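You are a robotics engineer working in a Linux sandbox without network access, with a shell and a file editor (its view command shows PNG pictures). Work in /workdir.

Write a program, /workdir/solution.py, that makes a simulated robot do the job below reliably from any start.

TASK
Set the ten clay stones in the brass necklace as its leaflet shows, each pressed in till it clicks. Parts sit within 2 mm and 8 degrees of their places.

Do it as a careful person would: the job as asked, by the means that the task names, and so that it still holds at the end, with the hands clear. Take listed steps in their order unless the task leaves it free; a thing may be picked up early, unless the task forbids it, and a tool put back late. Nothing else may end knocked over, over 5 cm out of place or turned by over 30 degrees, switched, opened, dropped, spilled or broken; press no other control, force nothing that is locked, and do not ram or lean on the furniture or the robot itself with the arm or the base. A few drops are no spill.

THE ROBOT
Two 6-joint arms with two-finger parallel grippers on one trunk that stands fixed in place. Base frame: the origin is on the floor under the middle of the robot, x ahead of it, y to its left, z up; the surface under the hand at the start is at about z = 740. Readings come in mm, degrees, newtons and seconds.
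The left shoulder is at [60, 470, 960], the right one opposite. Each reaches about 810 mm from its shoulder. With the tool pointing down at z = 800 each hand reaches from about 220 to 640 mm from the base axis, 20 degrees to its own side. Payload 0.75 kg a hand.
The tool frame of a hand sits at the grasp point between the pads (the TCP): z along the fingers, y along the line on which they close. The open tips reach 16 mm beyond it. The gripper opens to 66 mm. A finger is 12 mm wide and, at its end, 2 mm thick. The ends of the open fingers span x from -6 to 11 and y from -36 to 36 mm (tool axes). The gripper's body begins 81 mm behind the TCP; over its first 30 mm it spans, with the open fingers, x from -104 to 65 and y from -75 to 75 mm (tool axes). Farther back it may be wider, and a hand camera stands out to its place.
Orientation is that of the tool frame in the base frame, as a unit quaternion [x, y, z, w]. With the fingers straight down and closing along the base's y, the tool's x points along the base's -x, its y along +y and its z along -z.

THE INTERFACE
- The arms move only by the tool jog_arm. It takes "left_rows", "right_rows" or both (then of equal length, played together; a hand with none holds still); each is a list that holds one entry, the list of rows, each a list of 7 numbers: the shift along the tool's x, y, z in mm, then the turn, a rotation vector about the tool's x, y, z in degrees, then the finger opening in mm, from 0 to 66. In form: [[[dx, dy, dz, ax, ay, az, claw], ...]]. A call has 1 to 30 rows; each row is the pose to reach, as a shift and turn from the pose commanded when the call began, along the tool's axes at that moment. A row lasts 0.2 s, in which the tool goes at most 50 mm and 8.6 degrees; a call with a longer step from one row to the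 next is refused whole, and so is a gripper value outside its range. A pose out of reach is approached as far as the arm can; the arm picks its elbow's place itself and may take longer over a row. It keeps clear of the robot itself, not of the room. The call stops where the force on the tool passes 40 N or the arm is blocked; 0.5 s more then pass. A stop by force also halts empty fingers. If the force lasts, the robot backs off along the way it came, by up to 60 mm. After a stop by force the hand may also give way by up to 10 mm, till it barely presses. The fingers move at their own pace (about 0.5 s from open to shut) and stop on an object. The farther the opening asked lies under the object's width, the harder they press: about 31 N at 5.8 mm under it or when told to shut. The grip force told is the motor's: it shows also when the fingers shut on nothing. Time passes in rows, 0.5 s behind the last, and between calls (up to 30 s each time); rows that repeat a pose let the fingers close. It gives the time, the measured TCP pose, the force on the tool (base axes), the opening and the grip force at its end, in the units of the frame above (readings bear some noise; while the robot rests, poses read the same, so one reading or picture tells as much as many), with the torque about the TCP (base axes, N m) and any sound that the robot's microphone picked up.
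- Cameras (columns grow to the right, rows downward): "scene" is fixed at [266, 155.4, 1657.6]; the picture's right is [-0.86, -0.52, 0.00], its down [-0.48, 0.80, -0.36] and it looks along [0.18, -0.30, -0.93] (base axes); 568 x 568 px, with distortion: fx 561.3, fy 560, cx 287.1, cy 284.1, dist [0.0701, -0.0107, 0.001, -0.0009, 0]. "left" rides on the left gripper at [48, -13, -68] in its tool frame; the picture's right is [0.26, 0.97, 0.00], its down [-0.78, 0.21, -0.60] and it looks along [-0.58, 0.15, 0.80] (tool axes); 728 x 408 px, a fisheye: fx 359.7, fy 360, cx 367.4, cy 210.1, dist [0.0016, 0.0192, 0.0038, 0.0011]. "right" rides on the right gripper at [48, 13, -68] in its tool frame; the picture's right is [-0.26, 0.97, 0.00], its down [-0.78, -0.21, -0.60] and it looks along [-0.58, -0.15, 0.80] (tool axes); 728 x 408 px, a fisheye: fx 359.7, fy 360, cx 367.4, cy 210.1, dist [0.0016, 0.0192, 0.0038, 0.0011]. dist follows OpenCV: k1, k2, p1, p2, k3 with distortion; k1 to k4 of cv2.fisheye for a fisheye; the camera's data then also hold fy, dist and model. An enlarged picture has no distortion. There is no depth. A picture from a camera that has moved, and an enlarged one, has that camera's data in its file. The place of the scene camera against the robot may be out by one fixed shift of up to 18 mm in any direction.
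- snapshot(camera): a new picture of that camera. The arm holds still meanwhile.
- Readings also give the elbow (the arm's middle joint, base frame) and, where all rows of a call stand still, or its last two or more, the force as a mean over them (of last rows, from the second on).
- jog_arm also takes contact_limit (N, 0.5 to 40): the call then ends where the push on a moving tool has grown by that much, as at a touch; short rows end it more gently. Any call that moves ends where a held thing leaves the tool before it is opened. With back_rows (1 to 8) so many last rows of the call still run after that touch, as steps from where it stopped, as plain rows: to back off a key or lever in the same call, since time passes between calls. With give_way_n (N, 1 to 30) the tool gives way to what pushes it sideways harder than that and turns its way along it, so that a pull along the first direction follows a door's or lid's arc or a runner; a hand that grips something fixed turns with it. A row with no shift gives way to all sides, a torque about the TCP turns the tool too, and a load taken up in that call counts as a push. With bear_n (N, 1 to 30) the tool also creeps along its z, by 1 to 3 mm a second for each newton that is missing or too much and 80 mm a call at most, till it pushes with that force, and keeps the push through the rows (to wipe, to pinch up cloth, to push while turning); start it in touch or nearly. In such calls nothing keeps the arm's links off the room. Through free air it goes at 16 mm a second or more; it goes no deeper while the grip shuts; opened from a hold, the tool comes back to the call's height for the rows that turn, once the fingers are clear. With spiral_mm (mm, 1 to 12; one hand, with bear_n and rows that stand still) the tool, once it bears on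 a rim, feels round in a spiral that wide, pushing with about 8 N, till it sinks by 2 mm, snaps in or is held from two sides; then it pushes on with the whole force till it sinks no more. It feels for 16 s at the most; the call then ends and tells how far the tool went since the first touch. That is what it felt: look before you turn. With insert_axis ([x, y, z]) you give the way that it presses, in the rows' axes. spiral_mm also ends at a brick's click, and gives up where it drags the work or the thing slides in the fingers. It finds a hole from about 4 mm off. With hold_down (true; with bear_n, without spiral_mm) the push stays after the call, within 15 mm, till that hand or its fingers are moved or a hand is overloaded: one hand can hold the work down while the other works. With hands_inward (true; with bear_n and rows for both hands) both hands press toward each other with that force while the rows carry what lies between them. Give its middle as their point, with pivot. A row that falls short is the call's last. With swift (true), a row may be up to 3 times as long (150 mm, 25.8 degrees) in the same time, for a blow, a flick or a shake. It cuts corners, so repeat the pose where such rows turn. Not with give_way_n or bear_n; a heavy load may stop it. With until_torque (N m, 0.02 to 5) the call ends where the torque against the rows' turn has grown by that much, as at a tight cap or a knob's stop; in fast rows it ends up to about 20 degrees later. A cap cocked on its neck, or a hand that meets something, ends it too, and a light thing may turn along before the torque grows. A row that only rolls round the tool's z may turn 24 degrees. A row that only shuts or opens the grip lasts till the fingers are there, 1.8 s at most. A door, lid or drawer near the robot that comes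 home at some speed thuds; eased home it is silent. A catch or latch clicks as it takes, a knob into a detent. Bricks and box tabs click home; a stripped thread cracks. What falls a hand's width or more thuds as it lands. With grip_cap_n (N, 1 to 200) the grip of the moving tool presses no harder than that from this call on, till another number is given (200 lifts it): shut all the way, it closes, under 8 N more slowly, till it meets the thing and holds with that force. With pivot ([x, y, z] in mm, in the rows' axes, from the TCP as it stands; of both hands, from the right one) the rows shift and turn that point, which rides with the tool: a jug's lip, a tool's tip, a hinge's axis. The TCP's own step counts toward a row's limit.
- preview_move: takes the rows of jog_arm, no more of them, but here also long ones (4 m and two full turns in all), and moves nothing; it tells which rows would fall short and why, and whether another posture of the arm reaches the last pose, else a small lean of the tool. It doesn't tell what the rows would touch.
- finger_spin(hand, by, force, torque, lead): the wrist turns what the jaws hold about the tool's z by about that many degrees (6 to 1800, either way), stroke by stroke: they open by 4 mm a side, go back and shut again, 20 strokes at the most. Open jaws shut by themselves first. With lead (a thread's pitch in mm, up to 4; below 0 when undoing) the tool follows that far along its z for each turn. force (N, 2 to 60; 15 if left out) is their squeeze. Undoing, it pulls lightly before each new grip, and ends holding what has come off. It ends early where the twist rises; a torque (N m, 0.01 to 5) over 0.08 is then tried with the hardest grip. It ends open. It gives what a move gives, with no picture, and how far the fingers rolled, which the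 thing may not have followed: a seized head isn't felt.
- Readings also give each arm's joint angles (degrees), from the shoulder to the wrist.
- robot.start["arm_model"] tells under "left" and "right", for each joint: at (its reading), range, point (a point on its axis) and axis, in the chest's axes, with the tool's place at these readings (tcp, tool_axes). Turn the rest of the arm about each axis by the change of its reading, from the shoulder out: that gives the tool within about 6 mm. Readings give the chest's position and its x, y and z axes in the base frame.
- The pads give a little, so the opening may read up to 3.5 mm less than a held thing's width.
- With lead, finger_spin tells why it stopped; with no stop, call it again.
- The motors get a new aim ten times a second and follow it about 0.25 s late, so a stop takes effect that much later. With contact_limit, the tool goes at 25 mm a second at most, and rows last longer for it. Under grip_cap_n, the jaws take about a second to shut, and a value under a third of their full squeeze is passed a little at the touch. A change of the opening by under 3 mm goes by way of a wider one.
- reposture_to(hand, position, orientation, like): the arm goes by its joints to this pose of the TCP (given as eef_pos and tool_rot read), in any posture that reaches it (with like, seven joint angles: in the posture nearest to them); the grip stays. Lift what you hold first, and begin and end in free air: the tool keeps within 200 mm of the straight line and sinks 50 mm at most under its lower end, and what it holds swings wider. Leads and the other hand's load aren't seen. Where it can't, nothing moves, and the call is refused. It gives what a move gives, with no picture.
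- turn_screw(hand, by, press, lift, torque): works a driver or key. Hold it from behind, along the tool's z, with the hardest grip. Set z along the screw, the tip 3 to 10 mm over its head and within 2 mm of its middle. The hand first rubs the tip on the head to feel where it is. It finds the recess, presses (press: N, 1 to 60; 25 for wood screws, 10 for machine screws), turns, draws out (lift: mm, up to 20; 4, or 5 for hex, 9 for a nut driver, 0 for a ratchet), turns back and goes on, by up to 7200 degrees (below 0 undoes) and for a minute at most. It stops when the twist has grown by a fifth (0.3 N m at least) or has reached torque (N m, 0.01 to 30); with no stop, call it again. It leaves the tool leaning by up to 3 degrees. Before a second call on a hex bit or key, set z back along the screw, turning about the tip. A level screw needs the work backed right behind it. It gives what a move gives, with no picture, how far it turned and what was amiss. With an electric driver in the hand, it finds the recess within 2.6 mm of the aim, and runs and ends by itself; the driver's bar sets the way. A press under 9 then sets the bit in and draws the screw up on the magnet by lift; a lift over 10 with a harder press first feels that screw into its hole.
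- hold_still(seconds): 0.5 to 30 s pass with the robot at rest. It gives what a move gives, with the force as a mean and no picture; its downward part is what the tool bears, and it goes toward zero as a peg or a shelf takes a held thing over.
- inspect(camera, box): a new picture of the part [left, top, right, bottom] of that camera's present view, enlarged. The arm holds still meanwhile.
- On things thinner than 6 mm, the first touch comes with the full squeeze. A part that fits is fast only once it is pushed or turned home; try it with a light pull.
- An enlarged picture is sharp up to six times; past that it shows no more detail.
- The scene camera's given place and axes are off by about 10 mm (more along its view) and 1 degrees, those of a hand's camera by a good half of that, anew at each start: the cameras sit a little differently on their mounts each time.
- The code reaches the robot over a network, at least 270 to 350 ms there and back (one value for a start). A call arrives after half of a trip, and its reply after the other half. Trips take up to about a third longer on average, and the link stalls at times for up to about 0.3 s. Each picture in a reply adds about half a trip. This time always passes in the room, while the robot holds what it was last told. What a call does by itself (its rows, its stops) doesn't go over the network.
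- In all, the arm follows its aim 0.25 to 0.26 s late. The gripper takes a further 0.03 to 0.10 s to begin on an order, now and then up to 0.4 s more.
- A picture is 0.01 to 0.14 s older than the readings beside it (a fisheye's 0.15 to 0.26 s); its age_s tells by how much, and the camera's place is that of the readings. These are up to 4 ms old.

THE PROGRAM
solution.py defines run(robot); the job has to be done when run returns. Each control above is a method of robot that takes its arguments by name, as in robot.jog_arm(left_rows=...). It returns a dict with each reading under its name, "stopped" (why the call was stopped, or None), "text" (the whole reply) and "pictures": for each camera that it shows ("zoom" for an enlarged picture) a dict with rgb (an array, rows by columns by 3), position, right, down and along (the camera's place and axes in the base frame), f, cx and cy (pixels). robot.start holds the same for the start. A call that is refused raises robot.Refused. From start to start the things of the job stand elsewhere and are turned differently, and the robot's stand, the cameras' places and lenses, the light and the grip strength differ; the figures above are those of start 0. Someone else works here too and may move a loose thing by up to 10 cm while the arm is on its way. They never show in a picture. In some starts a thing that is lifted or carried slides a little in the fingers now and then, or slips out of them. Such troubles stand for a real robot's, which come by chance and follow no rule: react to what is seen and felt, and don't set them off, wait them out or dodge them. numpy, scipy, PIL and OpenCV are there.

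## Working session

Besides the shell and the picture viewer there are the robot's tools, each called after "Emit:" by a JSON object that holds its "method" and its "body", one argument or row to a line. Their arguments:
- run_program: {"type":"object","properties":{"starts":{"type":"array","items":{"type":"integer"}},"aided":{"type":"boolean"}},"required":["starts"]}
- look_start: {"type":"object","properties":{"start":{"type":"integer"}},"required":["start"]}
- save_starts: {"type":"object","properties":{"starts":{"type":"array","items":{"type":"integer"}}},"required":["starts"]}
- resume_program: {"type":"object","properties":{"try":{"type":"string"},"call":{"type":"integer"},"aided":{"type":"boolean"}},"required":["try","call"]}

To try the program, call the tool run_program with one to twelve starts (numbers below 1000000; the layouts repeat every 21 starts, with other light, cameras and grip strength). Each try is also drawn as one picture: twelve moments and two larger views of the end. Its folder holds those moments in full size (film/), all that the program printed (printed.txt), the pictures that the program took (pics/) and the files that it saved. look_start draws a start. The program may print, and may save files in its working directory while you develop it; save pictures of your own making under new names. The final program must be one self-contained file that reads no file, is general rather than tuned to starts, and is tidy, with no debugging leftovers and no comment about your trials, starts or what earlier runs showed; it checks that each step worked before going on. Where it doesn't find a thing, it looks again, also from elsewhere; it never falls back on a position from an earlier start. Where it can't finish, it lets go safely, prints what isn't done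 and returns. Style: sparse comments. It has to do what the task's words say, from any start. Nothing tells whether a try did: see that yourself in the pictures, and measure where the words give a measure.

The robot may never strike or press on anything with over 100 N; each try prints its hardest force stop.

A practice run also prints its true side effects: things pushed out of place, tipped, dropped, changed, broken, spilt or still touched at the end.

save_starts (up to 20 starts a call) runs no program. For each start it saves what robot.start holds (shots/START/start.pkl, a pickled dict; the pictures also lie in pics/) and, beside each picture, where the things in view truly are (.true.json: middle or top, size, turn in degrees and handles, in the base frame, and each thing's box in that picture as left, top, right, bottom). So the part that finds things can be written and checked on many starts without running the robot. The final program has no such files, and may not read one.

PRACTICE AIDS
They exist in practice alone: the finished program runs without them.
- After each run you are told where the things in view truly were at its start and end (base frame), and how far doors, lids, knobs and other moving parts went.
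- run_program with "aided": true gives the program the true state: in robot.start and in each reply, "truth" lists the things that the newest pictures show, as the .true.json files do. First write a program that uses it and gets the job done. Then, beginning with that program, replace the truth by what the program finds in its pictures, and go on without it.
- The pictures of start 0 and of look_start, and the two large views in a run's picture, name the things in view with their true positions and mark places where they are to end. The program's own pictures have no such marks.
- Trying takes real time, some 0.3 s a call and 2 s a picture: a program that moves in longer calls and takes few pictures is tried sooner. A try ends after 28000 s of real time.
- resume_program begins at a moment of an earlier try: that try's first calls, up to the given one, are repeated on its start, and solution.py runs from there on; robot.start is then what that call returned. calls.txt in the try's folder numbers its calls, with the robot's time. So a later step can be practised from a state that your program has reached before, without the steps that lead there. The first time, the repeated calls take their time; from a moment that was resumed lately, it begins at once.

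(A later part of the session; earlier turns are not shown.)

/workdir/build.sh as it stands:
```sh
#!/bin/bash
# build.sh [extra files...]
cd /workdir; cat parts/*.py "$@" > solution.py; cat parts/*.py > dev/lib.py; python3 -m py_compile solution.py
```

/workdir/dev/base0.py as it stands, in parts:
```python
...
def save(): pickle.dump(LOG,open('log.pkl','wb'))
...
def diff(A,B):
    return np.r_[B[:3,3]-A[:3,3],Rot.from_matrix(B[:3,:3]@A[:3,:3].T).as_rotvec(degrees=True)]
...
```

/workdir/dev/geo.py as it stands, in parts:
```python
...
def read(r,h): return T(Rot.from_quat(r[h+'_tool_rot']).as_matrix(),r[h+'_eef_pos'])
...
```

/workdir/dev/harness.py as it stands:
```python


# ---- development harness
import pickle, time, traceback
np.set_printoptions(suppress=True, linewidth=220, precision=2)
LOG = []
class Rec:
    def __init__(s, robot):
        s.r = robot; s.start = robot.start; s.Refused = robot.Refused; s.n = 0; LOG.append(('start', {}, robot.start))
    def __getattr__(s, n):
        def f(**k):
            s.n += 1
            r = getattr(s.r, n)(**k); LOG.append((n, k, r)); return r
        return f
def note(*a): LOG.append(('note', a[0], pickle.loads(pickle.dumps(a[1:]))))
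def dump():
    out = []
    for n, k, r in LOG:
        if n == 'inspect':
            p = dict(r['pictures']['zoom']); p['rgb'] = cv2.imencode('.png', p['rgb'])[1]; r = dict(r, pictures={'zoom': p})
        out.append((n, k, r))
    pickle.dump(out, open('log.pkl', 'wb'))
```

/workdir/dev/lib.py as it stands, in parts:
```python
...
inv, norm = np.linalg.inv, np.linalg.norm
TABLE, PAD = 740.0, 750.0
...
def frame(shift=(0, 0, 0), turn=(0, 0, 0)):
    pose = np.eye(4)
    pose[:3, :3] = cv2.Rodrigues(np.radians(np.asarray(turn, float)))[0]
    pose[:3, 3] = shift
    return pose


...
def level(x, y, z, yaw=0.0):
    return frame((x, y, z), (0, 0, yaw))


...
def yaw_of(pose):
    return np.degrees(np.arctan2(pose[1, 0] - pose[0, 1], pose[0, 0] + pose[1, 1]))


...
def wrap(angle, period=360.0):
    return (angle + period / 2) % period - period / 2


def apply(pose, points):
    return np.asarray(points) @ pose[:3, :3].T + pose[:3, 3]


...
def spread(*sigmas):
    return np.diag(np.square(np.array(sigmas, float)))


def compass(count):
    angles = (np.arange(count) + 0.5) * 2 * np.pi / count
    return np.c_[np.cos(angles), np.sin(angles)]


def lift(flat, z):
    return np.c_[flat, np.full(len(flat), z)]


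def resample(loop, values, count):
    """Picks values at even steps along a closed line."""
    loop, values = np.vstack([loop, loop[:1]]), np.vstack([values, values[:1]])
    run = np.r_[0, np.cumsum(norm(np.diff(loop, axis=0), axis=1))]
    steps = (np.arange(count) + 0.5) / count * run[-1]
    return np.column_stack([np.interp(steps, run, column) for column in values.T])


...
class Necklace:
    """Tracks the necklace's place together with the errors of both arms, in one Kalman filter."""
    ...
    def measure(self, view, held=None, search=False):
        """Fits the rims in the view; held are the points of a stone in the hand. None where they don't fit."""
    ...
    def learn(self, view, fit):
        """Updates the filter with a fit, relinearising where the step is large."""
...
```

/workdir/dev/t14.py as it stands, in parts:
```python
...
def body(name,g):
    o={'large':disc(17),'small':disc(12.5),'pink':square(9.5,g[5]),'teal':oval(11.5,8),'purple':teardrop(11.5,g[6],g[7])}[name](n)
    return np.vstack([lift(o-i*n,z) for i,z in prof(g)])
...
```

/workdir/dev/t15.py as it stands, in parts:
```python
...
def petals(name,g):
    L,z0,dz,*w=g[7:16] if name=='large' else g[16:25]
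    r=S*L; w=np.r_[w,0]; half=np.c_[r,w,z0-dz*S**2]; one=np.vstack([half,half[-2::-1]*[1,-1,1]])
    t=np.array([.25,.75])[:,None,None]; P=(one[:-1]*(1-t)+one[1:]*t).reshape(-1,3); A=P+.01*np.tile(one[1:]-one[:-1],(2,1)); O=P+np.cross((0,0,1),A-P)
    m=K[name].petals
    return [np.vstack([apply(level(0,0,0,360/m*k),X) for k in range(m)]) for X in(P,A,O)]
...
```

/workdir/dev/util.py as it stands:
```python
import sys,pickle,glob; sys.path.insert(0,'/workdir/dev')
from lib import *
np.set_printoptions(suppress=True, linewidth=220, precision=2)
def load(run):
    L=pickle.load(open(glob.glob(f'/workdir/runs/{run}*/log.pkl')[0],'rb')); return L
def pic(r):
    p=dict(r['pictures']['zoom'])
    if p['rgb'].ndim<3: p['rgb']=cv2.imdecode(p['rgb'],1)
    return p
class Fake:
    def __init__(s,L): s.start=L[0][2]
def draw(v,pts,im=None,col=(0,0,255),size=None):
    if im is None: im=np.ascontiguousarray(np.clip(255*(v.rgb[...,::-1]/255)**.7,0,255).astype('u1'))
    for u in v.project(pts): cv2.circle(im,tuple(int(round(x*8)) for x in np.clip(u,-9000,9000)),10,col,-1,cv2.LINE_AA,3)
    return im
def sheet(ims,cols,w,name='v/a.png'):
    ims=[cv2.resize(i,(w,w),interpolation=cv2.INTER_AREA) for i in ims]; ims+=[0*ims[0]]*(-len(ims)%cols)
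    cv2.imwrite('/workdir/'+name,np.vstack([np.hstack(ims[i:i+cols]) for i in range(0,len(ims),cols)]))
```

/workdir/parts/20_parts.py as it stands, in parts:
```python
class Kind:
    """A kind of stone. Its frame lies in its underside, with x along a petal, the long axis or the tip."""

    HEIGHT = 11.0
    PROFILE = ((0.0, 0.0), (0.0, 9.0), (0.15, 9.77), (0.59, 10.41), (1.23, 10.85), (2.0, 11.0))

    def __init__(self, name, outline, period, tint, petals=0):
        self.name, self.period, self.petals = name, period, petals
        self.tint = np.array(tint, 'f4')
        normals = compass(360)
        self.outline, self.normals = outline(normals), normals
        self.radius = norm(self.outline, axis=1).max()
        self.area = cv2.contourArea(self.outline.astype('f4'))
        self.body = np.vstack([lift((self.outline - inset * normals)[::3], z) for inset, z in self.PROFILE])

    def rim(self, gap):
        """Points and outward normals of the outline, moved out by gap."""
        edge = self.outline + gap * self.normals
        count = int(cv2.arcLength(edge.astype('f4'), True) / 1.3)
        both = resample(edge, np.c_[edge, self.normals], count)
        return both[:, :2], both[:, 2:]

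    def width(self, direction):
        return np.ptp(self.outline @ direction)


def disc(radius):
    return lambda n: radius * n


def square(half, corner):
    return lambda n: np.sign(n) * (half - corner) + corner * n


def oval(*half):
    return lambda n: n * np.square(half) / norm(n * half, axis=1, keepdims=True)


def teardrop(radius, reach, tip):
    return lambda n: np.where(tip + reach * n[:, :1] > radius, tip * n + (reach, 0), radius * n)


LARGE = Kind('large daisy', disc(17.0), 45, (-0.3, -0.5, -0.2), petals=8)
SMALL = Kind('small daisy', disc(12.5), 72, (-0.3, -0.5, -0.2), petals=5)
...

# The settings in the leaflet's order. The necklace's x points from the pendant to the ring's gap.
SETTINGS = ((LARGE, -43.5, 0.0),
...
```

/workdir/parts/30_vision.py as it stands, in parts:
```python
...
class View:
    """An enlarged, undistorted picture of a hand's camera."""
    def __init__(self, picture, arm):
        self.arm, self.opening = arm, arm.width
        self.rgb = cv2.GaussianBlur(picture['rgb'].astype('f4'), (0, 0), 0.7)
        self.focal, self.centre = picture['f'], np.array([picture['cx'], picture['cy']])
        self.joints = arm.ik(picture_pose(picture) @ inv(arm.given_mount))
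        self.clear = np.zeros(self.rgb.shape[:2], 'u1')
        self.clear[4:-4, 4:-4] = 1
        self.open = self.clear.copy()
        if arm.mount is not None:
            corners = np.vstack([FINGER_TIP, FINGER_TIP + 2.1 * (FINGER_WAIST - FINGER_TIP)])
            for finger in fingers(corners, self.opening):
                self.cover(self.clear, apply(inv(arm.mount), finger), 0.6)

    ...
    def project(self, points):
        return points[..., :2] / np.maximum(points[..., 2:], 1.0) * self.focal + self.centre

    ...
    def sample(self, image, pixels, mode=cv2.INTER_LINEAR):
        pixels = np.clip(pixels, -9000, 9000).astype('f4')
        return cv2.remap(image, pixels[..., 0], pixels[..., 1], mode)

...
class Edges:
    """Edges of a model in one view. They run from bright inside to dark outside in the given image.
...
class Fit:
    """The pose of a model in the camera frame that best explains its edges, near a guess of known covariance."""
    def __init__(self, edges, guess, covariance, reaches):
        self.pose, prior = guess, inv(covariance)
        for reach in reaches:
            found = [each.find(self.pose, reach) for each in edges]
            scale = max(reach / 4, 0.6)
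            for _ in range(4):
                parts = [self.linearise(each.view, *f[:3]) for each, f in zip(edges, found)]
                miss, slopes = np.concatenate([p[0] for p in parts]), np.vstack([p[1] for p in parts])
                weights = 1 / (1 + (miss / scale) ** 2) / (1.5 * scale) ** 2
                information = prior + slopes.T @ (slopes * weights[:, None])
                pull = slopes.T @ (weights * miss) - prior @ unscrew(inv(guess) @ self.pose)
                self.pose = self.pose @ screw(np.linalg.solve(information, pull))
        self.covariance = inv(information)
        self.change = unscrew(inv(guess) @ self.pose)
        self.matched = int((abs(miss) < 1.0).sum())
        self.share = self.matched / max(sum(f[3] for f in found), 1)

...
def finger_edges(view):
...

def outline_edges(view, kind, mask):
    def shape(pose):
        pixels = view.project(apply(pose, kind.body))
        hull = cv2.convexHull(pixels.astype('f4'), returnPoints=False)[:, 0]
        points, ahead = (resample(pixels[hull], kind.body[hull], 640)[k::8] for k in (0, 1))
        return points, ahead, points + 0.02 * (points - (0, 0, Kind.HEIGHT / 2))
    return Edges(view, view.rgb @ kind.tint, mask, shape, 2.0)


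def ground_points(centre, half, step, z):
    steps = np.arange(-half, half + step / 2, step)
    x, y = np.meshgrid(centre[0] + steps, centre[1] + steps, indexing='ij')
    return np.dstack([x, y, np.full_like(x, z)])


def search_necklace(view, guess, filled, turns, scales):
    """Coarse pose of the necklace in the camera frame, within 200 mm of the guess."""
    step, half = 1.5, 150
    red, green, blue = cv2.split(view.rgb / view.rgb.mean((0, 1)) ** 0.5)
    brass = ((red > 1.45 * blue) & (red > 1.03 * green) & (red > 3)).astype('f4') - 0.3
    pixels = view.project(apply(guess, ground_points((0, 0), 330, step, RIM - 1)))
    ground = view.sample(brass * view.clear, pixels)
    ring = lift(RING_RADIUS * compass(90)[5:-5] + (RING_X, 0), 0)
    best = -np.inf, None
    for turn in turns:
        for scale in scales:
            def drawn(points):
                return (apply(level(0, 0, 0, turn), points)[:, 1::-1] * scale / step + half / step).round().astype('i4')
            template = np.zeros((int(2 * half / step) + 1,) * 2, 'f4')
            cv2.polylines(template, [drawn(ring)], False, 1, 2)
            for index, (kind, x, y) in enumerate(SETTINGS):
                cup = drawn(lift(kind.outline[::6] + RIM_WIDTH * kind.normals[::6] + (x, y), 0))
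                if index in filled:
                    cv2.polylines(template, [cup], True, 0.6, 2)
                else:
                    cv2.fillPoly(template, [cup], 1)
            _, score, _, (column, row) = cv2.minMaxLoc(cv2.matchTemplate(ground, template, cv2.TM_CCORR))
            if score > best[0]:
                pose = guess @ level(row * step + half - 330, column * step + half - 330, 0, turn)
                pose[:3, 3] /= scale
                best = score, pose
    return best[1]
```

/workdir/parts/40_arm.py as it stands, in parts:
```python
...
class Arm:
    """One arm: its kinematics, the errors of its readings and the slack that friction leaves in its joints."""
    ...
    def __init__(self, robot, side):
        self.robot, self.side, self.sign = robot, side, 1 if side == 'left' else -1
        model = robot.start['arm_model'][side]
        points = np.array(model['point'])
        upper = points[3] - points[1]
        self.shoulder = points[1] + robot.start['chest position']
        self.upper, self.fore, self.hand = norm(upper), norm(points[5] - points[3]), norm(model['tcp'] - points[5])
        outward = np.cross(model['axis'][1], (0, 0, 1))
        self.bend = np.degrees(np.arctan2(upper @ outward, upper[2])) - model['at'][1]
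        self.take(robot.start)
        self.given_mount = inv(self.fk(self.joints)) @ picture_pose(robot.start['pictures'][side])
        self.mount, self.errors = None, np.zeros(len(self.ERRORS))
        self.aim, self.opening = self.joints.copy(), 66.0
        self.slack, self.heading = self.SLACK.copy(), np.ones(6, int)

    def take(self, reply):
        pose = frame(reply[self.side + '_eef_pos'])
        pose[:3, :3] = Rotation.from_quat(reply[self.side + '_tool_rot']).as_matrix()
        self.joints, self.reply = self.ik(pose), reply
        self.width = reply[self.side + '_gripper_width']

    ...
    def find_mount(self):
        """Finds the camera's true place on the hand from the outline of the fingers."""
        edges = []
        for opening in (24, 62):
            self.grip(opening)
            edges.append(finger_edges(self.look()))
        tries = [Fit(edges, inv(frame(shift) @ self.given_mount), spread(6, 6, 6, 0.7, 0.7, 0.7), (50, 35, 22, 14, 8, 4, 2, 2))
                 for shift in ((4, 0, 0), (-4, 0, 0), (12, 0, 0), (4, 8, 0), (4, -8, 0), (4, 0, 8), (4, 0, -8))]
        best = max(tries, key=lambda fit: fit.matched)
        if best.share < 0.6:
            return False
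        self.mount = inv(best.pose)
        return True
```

```bash
cd /workdir; python3 - <<'E'
s=open('parts/20_parts.py').read()
a=s.index('class Kind:'); b=s.index('def disc(')
s=s[:a]+'''class Kind:
    """A kind of stone. Its frame lies in its underside, with x along a petal, the long axis or the tip."""

    # Inset from the outline and height, up the stone's side.
    PROFILE = ((0.0, 0.3), (0.0, 7.2), (0.09, 7.85), (0.35, 8.46), (0.77, 9.0), (1.32, 9.4), (1.95, 9.66), (2.64, 9.8))

    def __init__(self, name, outline, period, grips, colour=None, tint=None, petal=None):
        self.name, self.period, self.colour = name, period, colour
        self.grips = np.array(grips)
        self.tint = np.array(tint or (0, 0, 0), 'f4')
        self.normals = compass(360)
        self.outline = outline(self.normals)
        self.radius = norm(self.outline, axis=1).max()
        self.area = cv2.contourArea(self.outline.astype('f4'))
        self.body = np.vstack([lift((self.outline - inset * self.normals)[::3], z) for inset, z in self.PROFILE])
        self.petal_length = petal[0] if petal else 0
        if petal:
            self.petals = self.flower(*petal)
            self.body = np.vstack([self.body, self.petals[0]])

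    def flower(self, length, *half_widths):
        shares = np.array([0.3, 0.45, 0.6, 0.75, 0.88, 0.96, 1.0])
        half = np.c_[shares * length, np.r_[half_widths, 0], 11.25 - 0.58 * shares ** 2]
        line = np.vstack([half, half[-2::-1] * (1, -1, 1)])
        along = np.tile(np.diff(line, axis=0), (2, 1))
        points = np.tile(line[:-1], (2, 1)) + along * np.repeat((0.25, 0.75), len(line) - 1)[:, None]
        return [np.vstack([apply(level(0, 0, 0, turn), each) for turn in range(0, 360, self.period)])
                for each in (points, points + 0.01 * along, points + 0.01 * np.cross((0, 0, 1), along))]

    def rim(self, gap):
        """Points and outward normals of the outline, moved out by gap."""
        edge = self.outline + gap * self.normals
        count = int(cv2.arcLength(edge.astype('f4'), True) / 1.3)
        both = resample(edge, np.c_[edge, self.normals], count)
        return both[:, :2], both[:, 2:]

    def width(self, angle):
        """Width between the fingers for a hand turned by this angle against the stone."""
        return np.ptp(self.outline @ np.array([-np.sin(np.radians(angle)), np.cos(np.radians(angle))]), axis=0)


'''+s[b:]
a=s.index('LARGE = Kind'); b=s.index("# The settings in the leaflet")
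s=s[:a]+'''TURNS = range(0, 360, 9)
LARGE = Kind('large daisy', disc(17.0), 45, TURNS, petal=(12.5, 1.32, 1.76, 2.02, 1.98, 1.64, 0.96))
SMALL = Kind('small daisy', disc(12.5), 72, TURNS, petal=(9.25, 1.55, 2.11, 2.38, 2.38, 1.99, 1.17))
PINK = Kind('pink square', square(9.5, 4.15), 90, (0, 90, 180, 270), (0.47, 0.19, 0.34), (0.7, -1.0, 0.3))
TEAL = Kind('teal oval', oval(11.5, 8.0), 180, (0, 180), (0.16, 0.43, 0.41), (-1.0, 0.5, 0.5))
YELLOW = Kind('yellow round', disc(7.5), 9, TURNS, (0.49, 0.42, 0.09), (0.7, 0.3, -1.0))
PURPLE = Kind('purple teardrop', teardrop(11.5, 15.95, 3.15), 360, (0, 9, 18, 162, 171, 180, 189, 198, 342, 351),
              (0.28, 0.22, 0.51), (0.0, -0.9, 1.0))
KINDS = LARGE, SMALL, PINK, TEAL, YELLOW, PURPLE
TABLE_COLOUR = np.array([106, 125, 109], 'f4')

'''+s[b:]
open('parts/20_parts.py','w').write(s)

s=open('parts/30_vision.py').read()
s=s.replace("picture['rgb'].astype('f4'), (0, 0), 0.7)","picture['rgb'] * arm.gain, (0, 0), 0.7)")
s=s.replace("(abs(miss) < 1.0).sum()","(abs(miss) < reaches[-1] / 2).sum()")
a=s.index('def outline_edges'); b=s.index('def ground_points')
s=s[:a]+'''def stone_edges(view, kind):
    def outline(pose):
        pixels = view.project(apply(pose, kind.body))
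        hull = cv2.convexHull(pixels.astype('f4'), returnPoints=False)[:, 0]
        line = resample(pixels[hull], kind.body[hull], 640)
        return line[::8], line[1::8], line[::8] + 0.02 * (line[::8] - (0, 0, 5))
    if kind.petal_length:
        return Edges(view, np.sqrt(view.rgb[..., 2] + 10), view.clear, lambda pose: kind.petals, 0.3)
    return Edges(view, view.rgb @ kind.tint, view.clear, outline, 2.5)


def fit_stone(view, kind, guesses, covariance, reach):
    """The best fit of a stone from guesses in the camera frame, each right within reach. None if there is none."""
    edges = stone_edges(view, kind)
    scale = view.focal / guesses[0][2, 3]
    reaches = np.maximum(np.geomspace(reach, 0.45, 4) * scale, 2)
    fit = max((Fit([edges], guess, covariance, reaches) for guess in guesses), key=lambda each: each.matched)
    return fit if fit.matched >= 30 and fit.share > 0.7 else None


'''+s[b:]
s=s.replace("""    red, green, blue = cv2.split(view.rgb / view.rgb.mean((0, 1)) ** 0.5)
    brass = ((red > 1.45 * blue) & (red > 1.03 * green) & (red > 3)).astype('f4') - 0.3
""","""    red, green, blue = cv2.split(view.rgb)
    brass = ((red > 1.35 * blue + 6) & (red > green)).astype('f4') - 0.3
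""")
s+='''class Ground:
    """A view laid flat on a level plane, at one pixel to the millimetre."""

    def __init__(self, view, centre, half, z):
        self.view, self.points = view, ground_points(centre, half, 1.0, z)
        seen = apply(inv(view.camera), self.points)
        pixels = view.project(seen)
        self.clear = (view.sample(view.clear, pixels, cv2.INTER_NEAREST) > 0) & (norm(seen, axis=2) < 430)
        blur = max(0.4 * view.focal / max(np.median(norm(seen, axis=2)), 120) - 0.7, 0.01)
        self.rgb = view.sample(cv2.GaussianBlur(view.rgb, (0, 0), blur), pixels)
        self.light = self.rgb.sum(2)
        self.colour = self.rgb / (self.light[..., None] + 1)
        green = self.colour @ np.array([-1, 2, -1], 'f4')
        self.table = self.clear & (cv2.blur(green, (3, 3)) > 0.055) & (green < 0.2) & (self.light > 90)

    def blobs(self, kind):
        """Places and turns at which a coloured stone may lie."""
        mask = self.clear & (norm(self.colour - kind.colour, axis=2) < 0.1) & (self.light > 60)
        mask = cv2.morphologyEx(mask.astype('u1'), cv2.MORPH_OPEN, np.ones((3, 3), 'u1'))
        _, _, stats, middles = cv2.connectedComponentsWithStats(mask)
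        for area, (column, row) in zip(stats[1:, cv2.CC_STAT_AREA], middles[1:].round().astype(int)):
            if 0.55 < area / kind.area < 3.5:
                yield row, column, range(0, kind.period, 30)

    def flowers(self, kind):
        """Places and turns at which a daisy may lie, from the rhythm of its petals."""
        count, half = 360 // kind.period, int(kind.petal_length)
        x, y = np.mgrid[-half:half + 1, -half:half + 1]
        ring = (abs(np.hypot(x, y) / kind.petal_length - 0.68) < 0.22).astype('f4')
        ring /= ring.sum()
        wave = ring * np.exp(1j * count * np.arctan2(y, x))
        wave -= ring * wave.sum()
        real, imaginary, mean = (cv2.filter2D(self.light, -1, k.astype('f4')) for k in (wave.real, wave.imag, ring))
        contrast = np.sqrt(np.maximum(cv2.filter2D(self.light ** 2, -1, ring) - mean ** 2, 0))
        score = (np.hypot(real, imaginary) / (contrast + 0.1 * mean + 5) * self.clear).astype('f4')
        for row, column in np.argwhere((score > 0.3) & (score == cv2.dilate(score, np.ones((15, 15), 'u1')))):
            yield row, column, [np.degrees(np.arctan2(imaginary[row, column], real[row, column])) / count]

    def on_paper(self, row, column, kind):
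        around = (np.array([row, column]) + (kind.radius + 9) * compass(24)).round().astype(int)
        around = tuple(np.clip(around, 0, len(self.light) - 1).T)
        paper = self.clear & ~self.table & (self.light > 200)
        return paper[around].sum() > 0.5 * self.clear[around].sum()

    def stones(self, kind, floor):
        """True poses of the stones of a kind in this view; floor gives the height of the ground at a place."""
        camera, found = self.view.camera, []
        for row, column, turns in self.flowers(kind) if kind.petal_length else self.blobs(kind):
            if self.on_paper(row, column, kind):
                continue
            ray = self.points[row, column] - camera[:3, 3]
            z = floor(self.points[row, column])
            x, y, _ = camera[:3, 3] + ray * (z + (11 if kind.petal_length else 5) - camera[2, 3]) / ray[2]
            middle = frame((-cv2.moments(kind.outline.astype('f4'))['m10'] / kind.area, 0, 0))
            guesses = [inv(camera) @ level(x, y, z, turn) @ middle for turn in turns]
            fit = fit_stone(self.view, kind, guesses, spread(3, 3, 1.2, 0.3, 0.3, 15), 1.5 if kind.petal_length else 3)
            if fit and abs(fit.change[2]) < 3.5 and norm(fit.change[3:5]) < 3:
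                found.append(camera @ fit.pose)
        return found


'''
open('parts/30_vision.py','w').write(s)
s=open('parts/40_arm.py').read()
s=s.replace("self.mount, self.errors = None, np.zeros(len(self.ERRORS))","self.mount, self.gain, self.errors = None, np.ones(3, 'f4'), np.zeros(len(self.ERRORS))")
s=s.replace("""        self.mount = inv(best.pose)
""","""        self.mount = inv(best.pose)
        self.gain *= TABLE_COLOUR / np.median(edges[-1].view.rgb[:220, 120:600], axis=(0, 1))
""")
open('parts/40_arm.py','w').write(s)
E
cat > dev/t16.py <<'E'
from util import *
import time
L=load('008_start16' if len(sys.argv)<2 else sys.argv[1]); arms=[Arm(Fake(L),s) for s in('left','right')]; nk=Necklace(arms); A={a.side:a for a in arms}
E={}; V=[]
for n,k,r in L:
    if n=='jog_arm':
        for a in arms: a.take(r)
    if n=='inspect':
        a=A[k['camera']]; p=pic(r); v=View(p,a)
        if k['box'][0]==170:
            E.setdefault(a.side,[]).append(finger_edges(v))
            if len(E[a.side])==3:
                f=max([Fit(E[a.side][::2],inv(frame(s)@a.given_mount),spread(6,6,6,.7,.7,.7),(50,35,22,14,8,4,2,2)) for s in ((4, 0, 0), (-4, 0, 0), (12, 0, 0), (4, 8, 0), (4, -8, 0))],key=lambda f:f.matched)
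                a.mount=inv(f.pose); a.gain*=TABLE_COLOUR/np.median(E[a.side][0].view.rgb[:220,120:600],axis=(0,1)); print(a.gain)
        else:
            f=nk.measure(v,search=not a.errors.any())
            if f: nk.learn(v,f)
            V.append(v)
ims=[]
for v in V:
    t=time.time(); g=Ground(v,nk.place[:2],360,746); out=[]
    for k in KINDS:
        for p in g.stones(k,lambda p:TABLE): out.append(f'{k.name[:5]} {p[0,3]:.0f} {p[1,3]:.0f} {p[2,3]:.1f} {wrap(yaw_of(p)-90,k.period):.0f}')
    print(v.arm.side,round(time.time()-t,2),'|'.join(out))
    im=(g.rgb*g.clear[...,None])[...,::-1].clip(0,255).astype('u1').copy(); im[g.table,1]=220; ims.append(im[::-1,::-1])
sheet(ims[6:12]+ims[18:24],4,450)
import json
print([(t['name'][:7],t['centre'][:2],t['yaw']) for t in L[0][2]['truth'] if 'stone' in t['name']])
E
./build.sh dev/harness.py dev/e1.py; cd dev; python3 t16.py
```

```text
[0.83 0.84 0.81]
[1.02 0.99 0.93]
left 0.36 small 321 -299 739.9 7|pink  518 -217 740.2 17|yello 515 -300 740.3 -2
left 0.31 large 431 -355 739.9 -21|small 322 -300 739.6 7|yello 516 -301 740.4 -3
left 0.33 teal  530 163 739.4 -87
left 0.3 
left 0.32 large 430 -354 739.8 -21|pink  518 -218 739.2 18|yello 514 -300 740.3 -2
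left 0.3 teal  243 -63 738.4 -39
left 0.28 
left 0.3 small 321 -299 740.0 7|pink  518 -218 739.7 19|yello 514 -298 741.5 2
left 0.36 small 364 156 739.3 31|teal  245 -66 738.7 -32|yello 413 138 740.2 -4|purpl 247 143 739.3 -163
left 0.38 small 363 156 739.1 31|teal  244 -66 738.6 -33|yello 412 138 740.3 -4|purpl 247 143 739.4 -163
left 0.33 teal  245 -65 738.1 -32|yello 412 139 740.2 -4
left 0.29 small 363 156 738.9 31|yello 412 138 740.1 -4
right 0.33 small 363 157 739.8 32|teal  529 165 739.2 -86|yello 412 139 740.3 0
right 0.35 small 364 156 739.6 31|pink  278 250 739.2 17|purpl 247 146 738.1 -162
right 0.27 
right 0.3 teal  529 164 738.7 -85|yello 393 24 739.9 0|yello 412 139 740.1 1
right 0.3 small 363 157 739.6 31|yello 413 139 740.1 -3
right 0.3 pink  519 -219 739.3 19
right 0.3 teal  531 164 738.9 -87
right 0.33 small 363 157 739.7 32|teal  530 165 739.0 -86|yello 413 140 740.2 -2
right 0.33 teal  245 -63 739.6 -40
right 0.3 pink  518 -216 739.5 18
right 0.3 yello 413 140 740.7 -0
right 0.3 pink  519 -216 738.8 18
[('large d', [429.0, -350.0], -111.0), ('small d', [359.0, 158.0], -112.0), ('small d', [320.0, -295.0], -64.0), ('square ', [274.0, 249.0], 109.0), ('square ', [514.0, -213.0], 18.0), ('oval te', [523.0, 164.0], -90.0), ('oval te', [243.0, -61.0], 143.0), ('round y', [408.0, 140.0], -132.0), ('round y', [512.0, -296.0], 51.0), ('purple ', [245.0, 141.0], -162.0)]
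```

View /workdir/v/a.png

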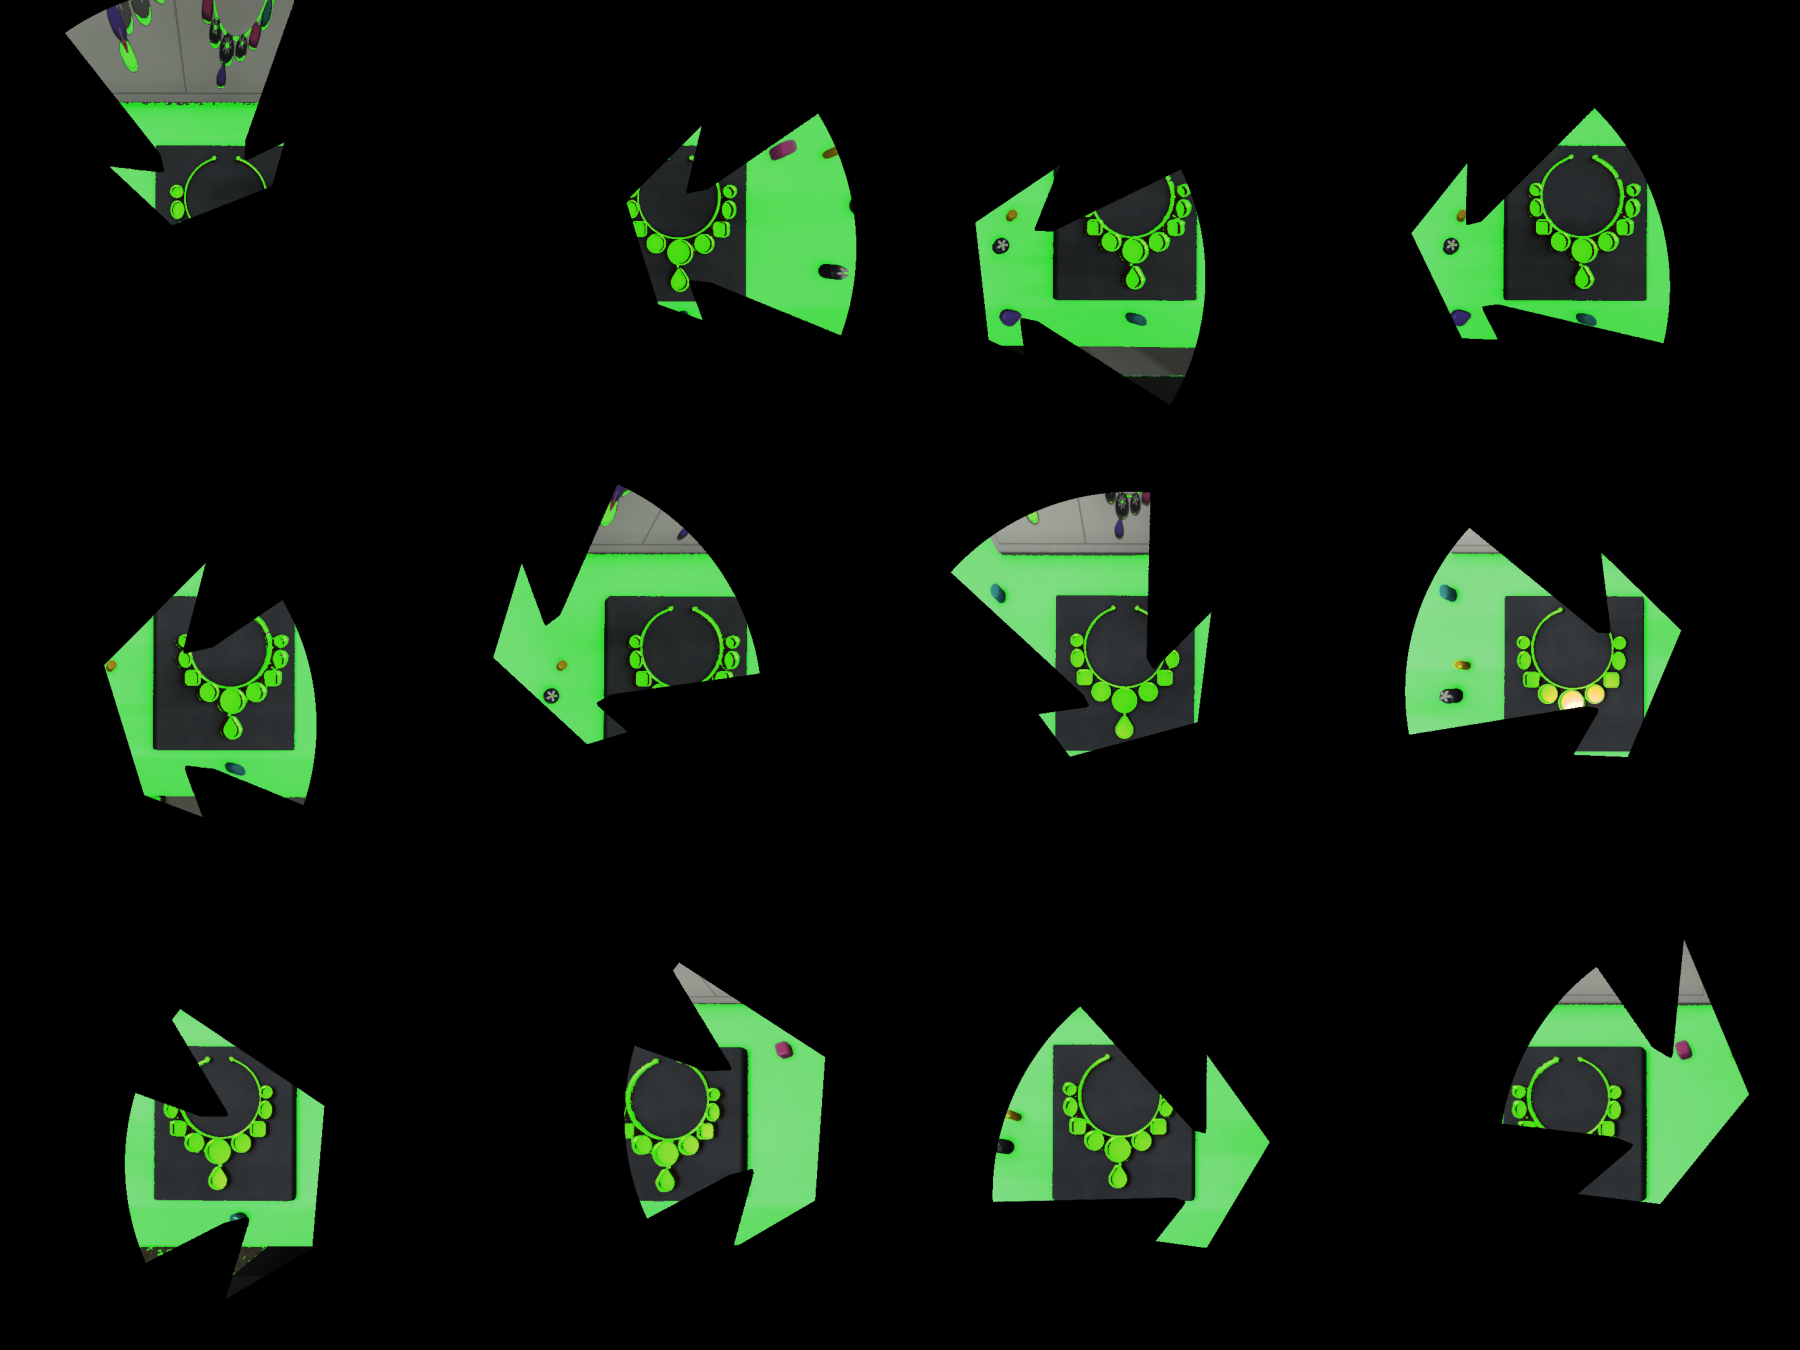

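```bash
cd /workdir; python3 - <<'E'
import json,numpy as np
from PIL import Image,ImageDraw
W=330; im=Image.new('RGB',(W*5,240*4),'white'); d=ImageDraw.Draw(im); ALL={}
for i in range(20):
    T={}
    for c in ['scene','left','right']:
        for t in json.load(open(f'shots/{i}/pics/000_{c}.true.json'))['things']: T[(t['name'],tuple(t['centre']))]=t
    ALL[i]=list(T.values())
    ox,oy=i%5*W+190,i//5*240+260; f=lambda x,y:(ox-y*.27,oy-x*.27)
    d.text((i%5*W+3,i//5*240+3),str(i),fill='black')
    for t in T.values():
        a=np.radians(t['yaw']); u=np.array([np.cos(a),np.sin(a)])*t['size'][0]/2; v=np.array([-np.sin(a),np.cos(a)])*t['size'][1]/2; c=np.array(t['centre'][:2])
        d.polygon([f(*(c+p)) for p in(u+v,u-v,-u-v,-u+v)],outline='red' if 'stone' in t['name'] else 'blue' if t['size'][2]>40 else 'gray')
        if i in(0,5,9) and 'stone' not in t['name']: print(i,t['name'],t['centre'],t['size'],t['yaw'],t['tilt'])
im.save('v/a.png'); json.dump(ALL,open('dev/all.json','w'))
E
```

```text
0 brass necklace [544.0, -40.0, 753.0] [166.0, 204.0, 5.0] -90.0 0
0 setting pad [545.0, -40.0, 745.0] [220.0, 245.0, 10.0] -90.0 0
0 brass piston [485.0, 305.0, 748.0] [19.0, 19.0, 16.0] -90.0 0
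0 die disc [575.0, 300.0, 757.0] [25.0, 25.0, 4.0] -90.0 0
0 die rest [575.0, 300.0, 747.0] [50.0, 40.0, 15.0] -90.0 0
0 extruder nozzle [515.0, 360.0, 749.0] [37.0, 32.0, 18.0] -90.0 0
5 brass necklace [394.0, -90.0, 753.0] [166.0, 204.0, 5.0] -90.0 0
5 setting pad [395.0, -90.0, 745.0] [220.0, 245.0, 10.0] -90.0 0
5 brass piston [335.0, 255.0, 748.0] [19.0, 19.0, 16.0] -90.0 0
5 die disc [425.0, 250.0, 757.0] [25.0, 25.0, 4.0] -90.0 0
5 die rest [425.0, 250.0, 747.0] [50.0, 40.0, 15.0] -90.0 0
5 extruder nozzle [365.0, 310.0, 749.0] [37.0, 32.0, 18.0] -90.0 0
9 brass necklace [444.0, -40.0, 753.0] [166.0, 204.0, 5.0] -90.0 0
9 setting pad [445.0, -40.0, 745.0] [220.0, 245.0, 10.0] -90.0 0
9 brass piston [385.0, 305.0, 748.0] [19.0, 19.0, 16.0] -90.0 0
9 necklace leaflet [732.0, 0.0, 873.0] [420.0, 193.0, 265.0] -85.0 0
9 die disc [475.0, 300.0, 757.0] [25.0, 25.0, 4.0] -90.0 0
9 die rest [475.0, 300.0, 747.0] [50.0, 40.0, 15.0] -90.0 0
```

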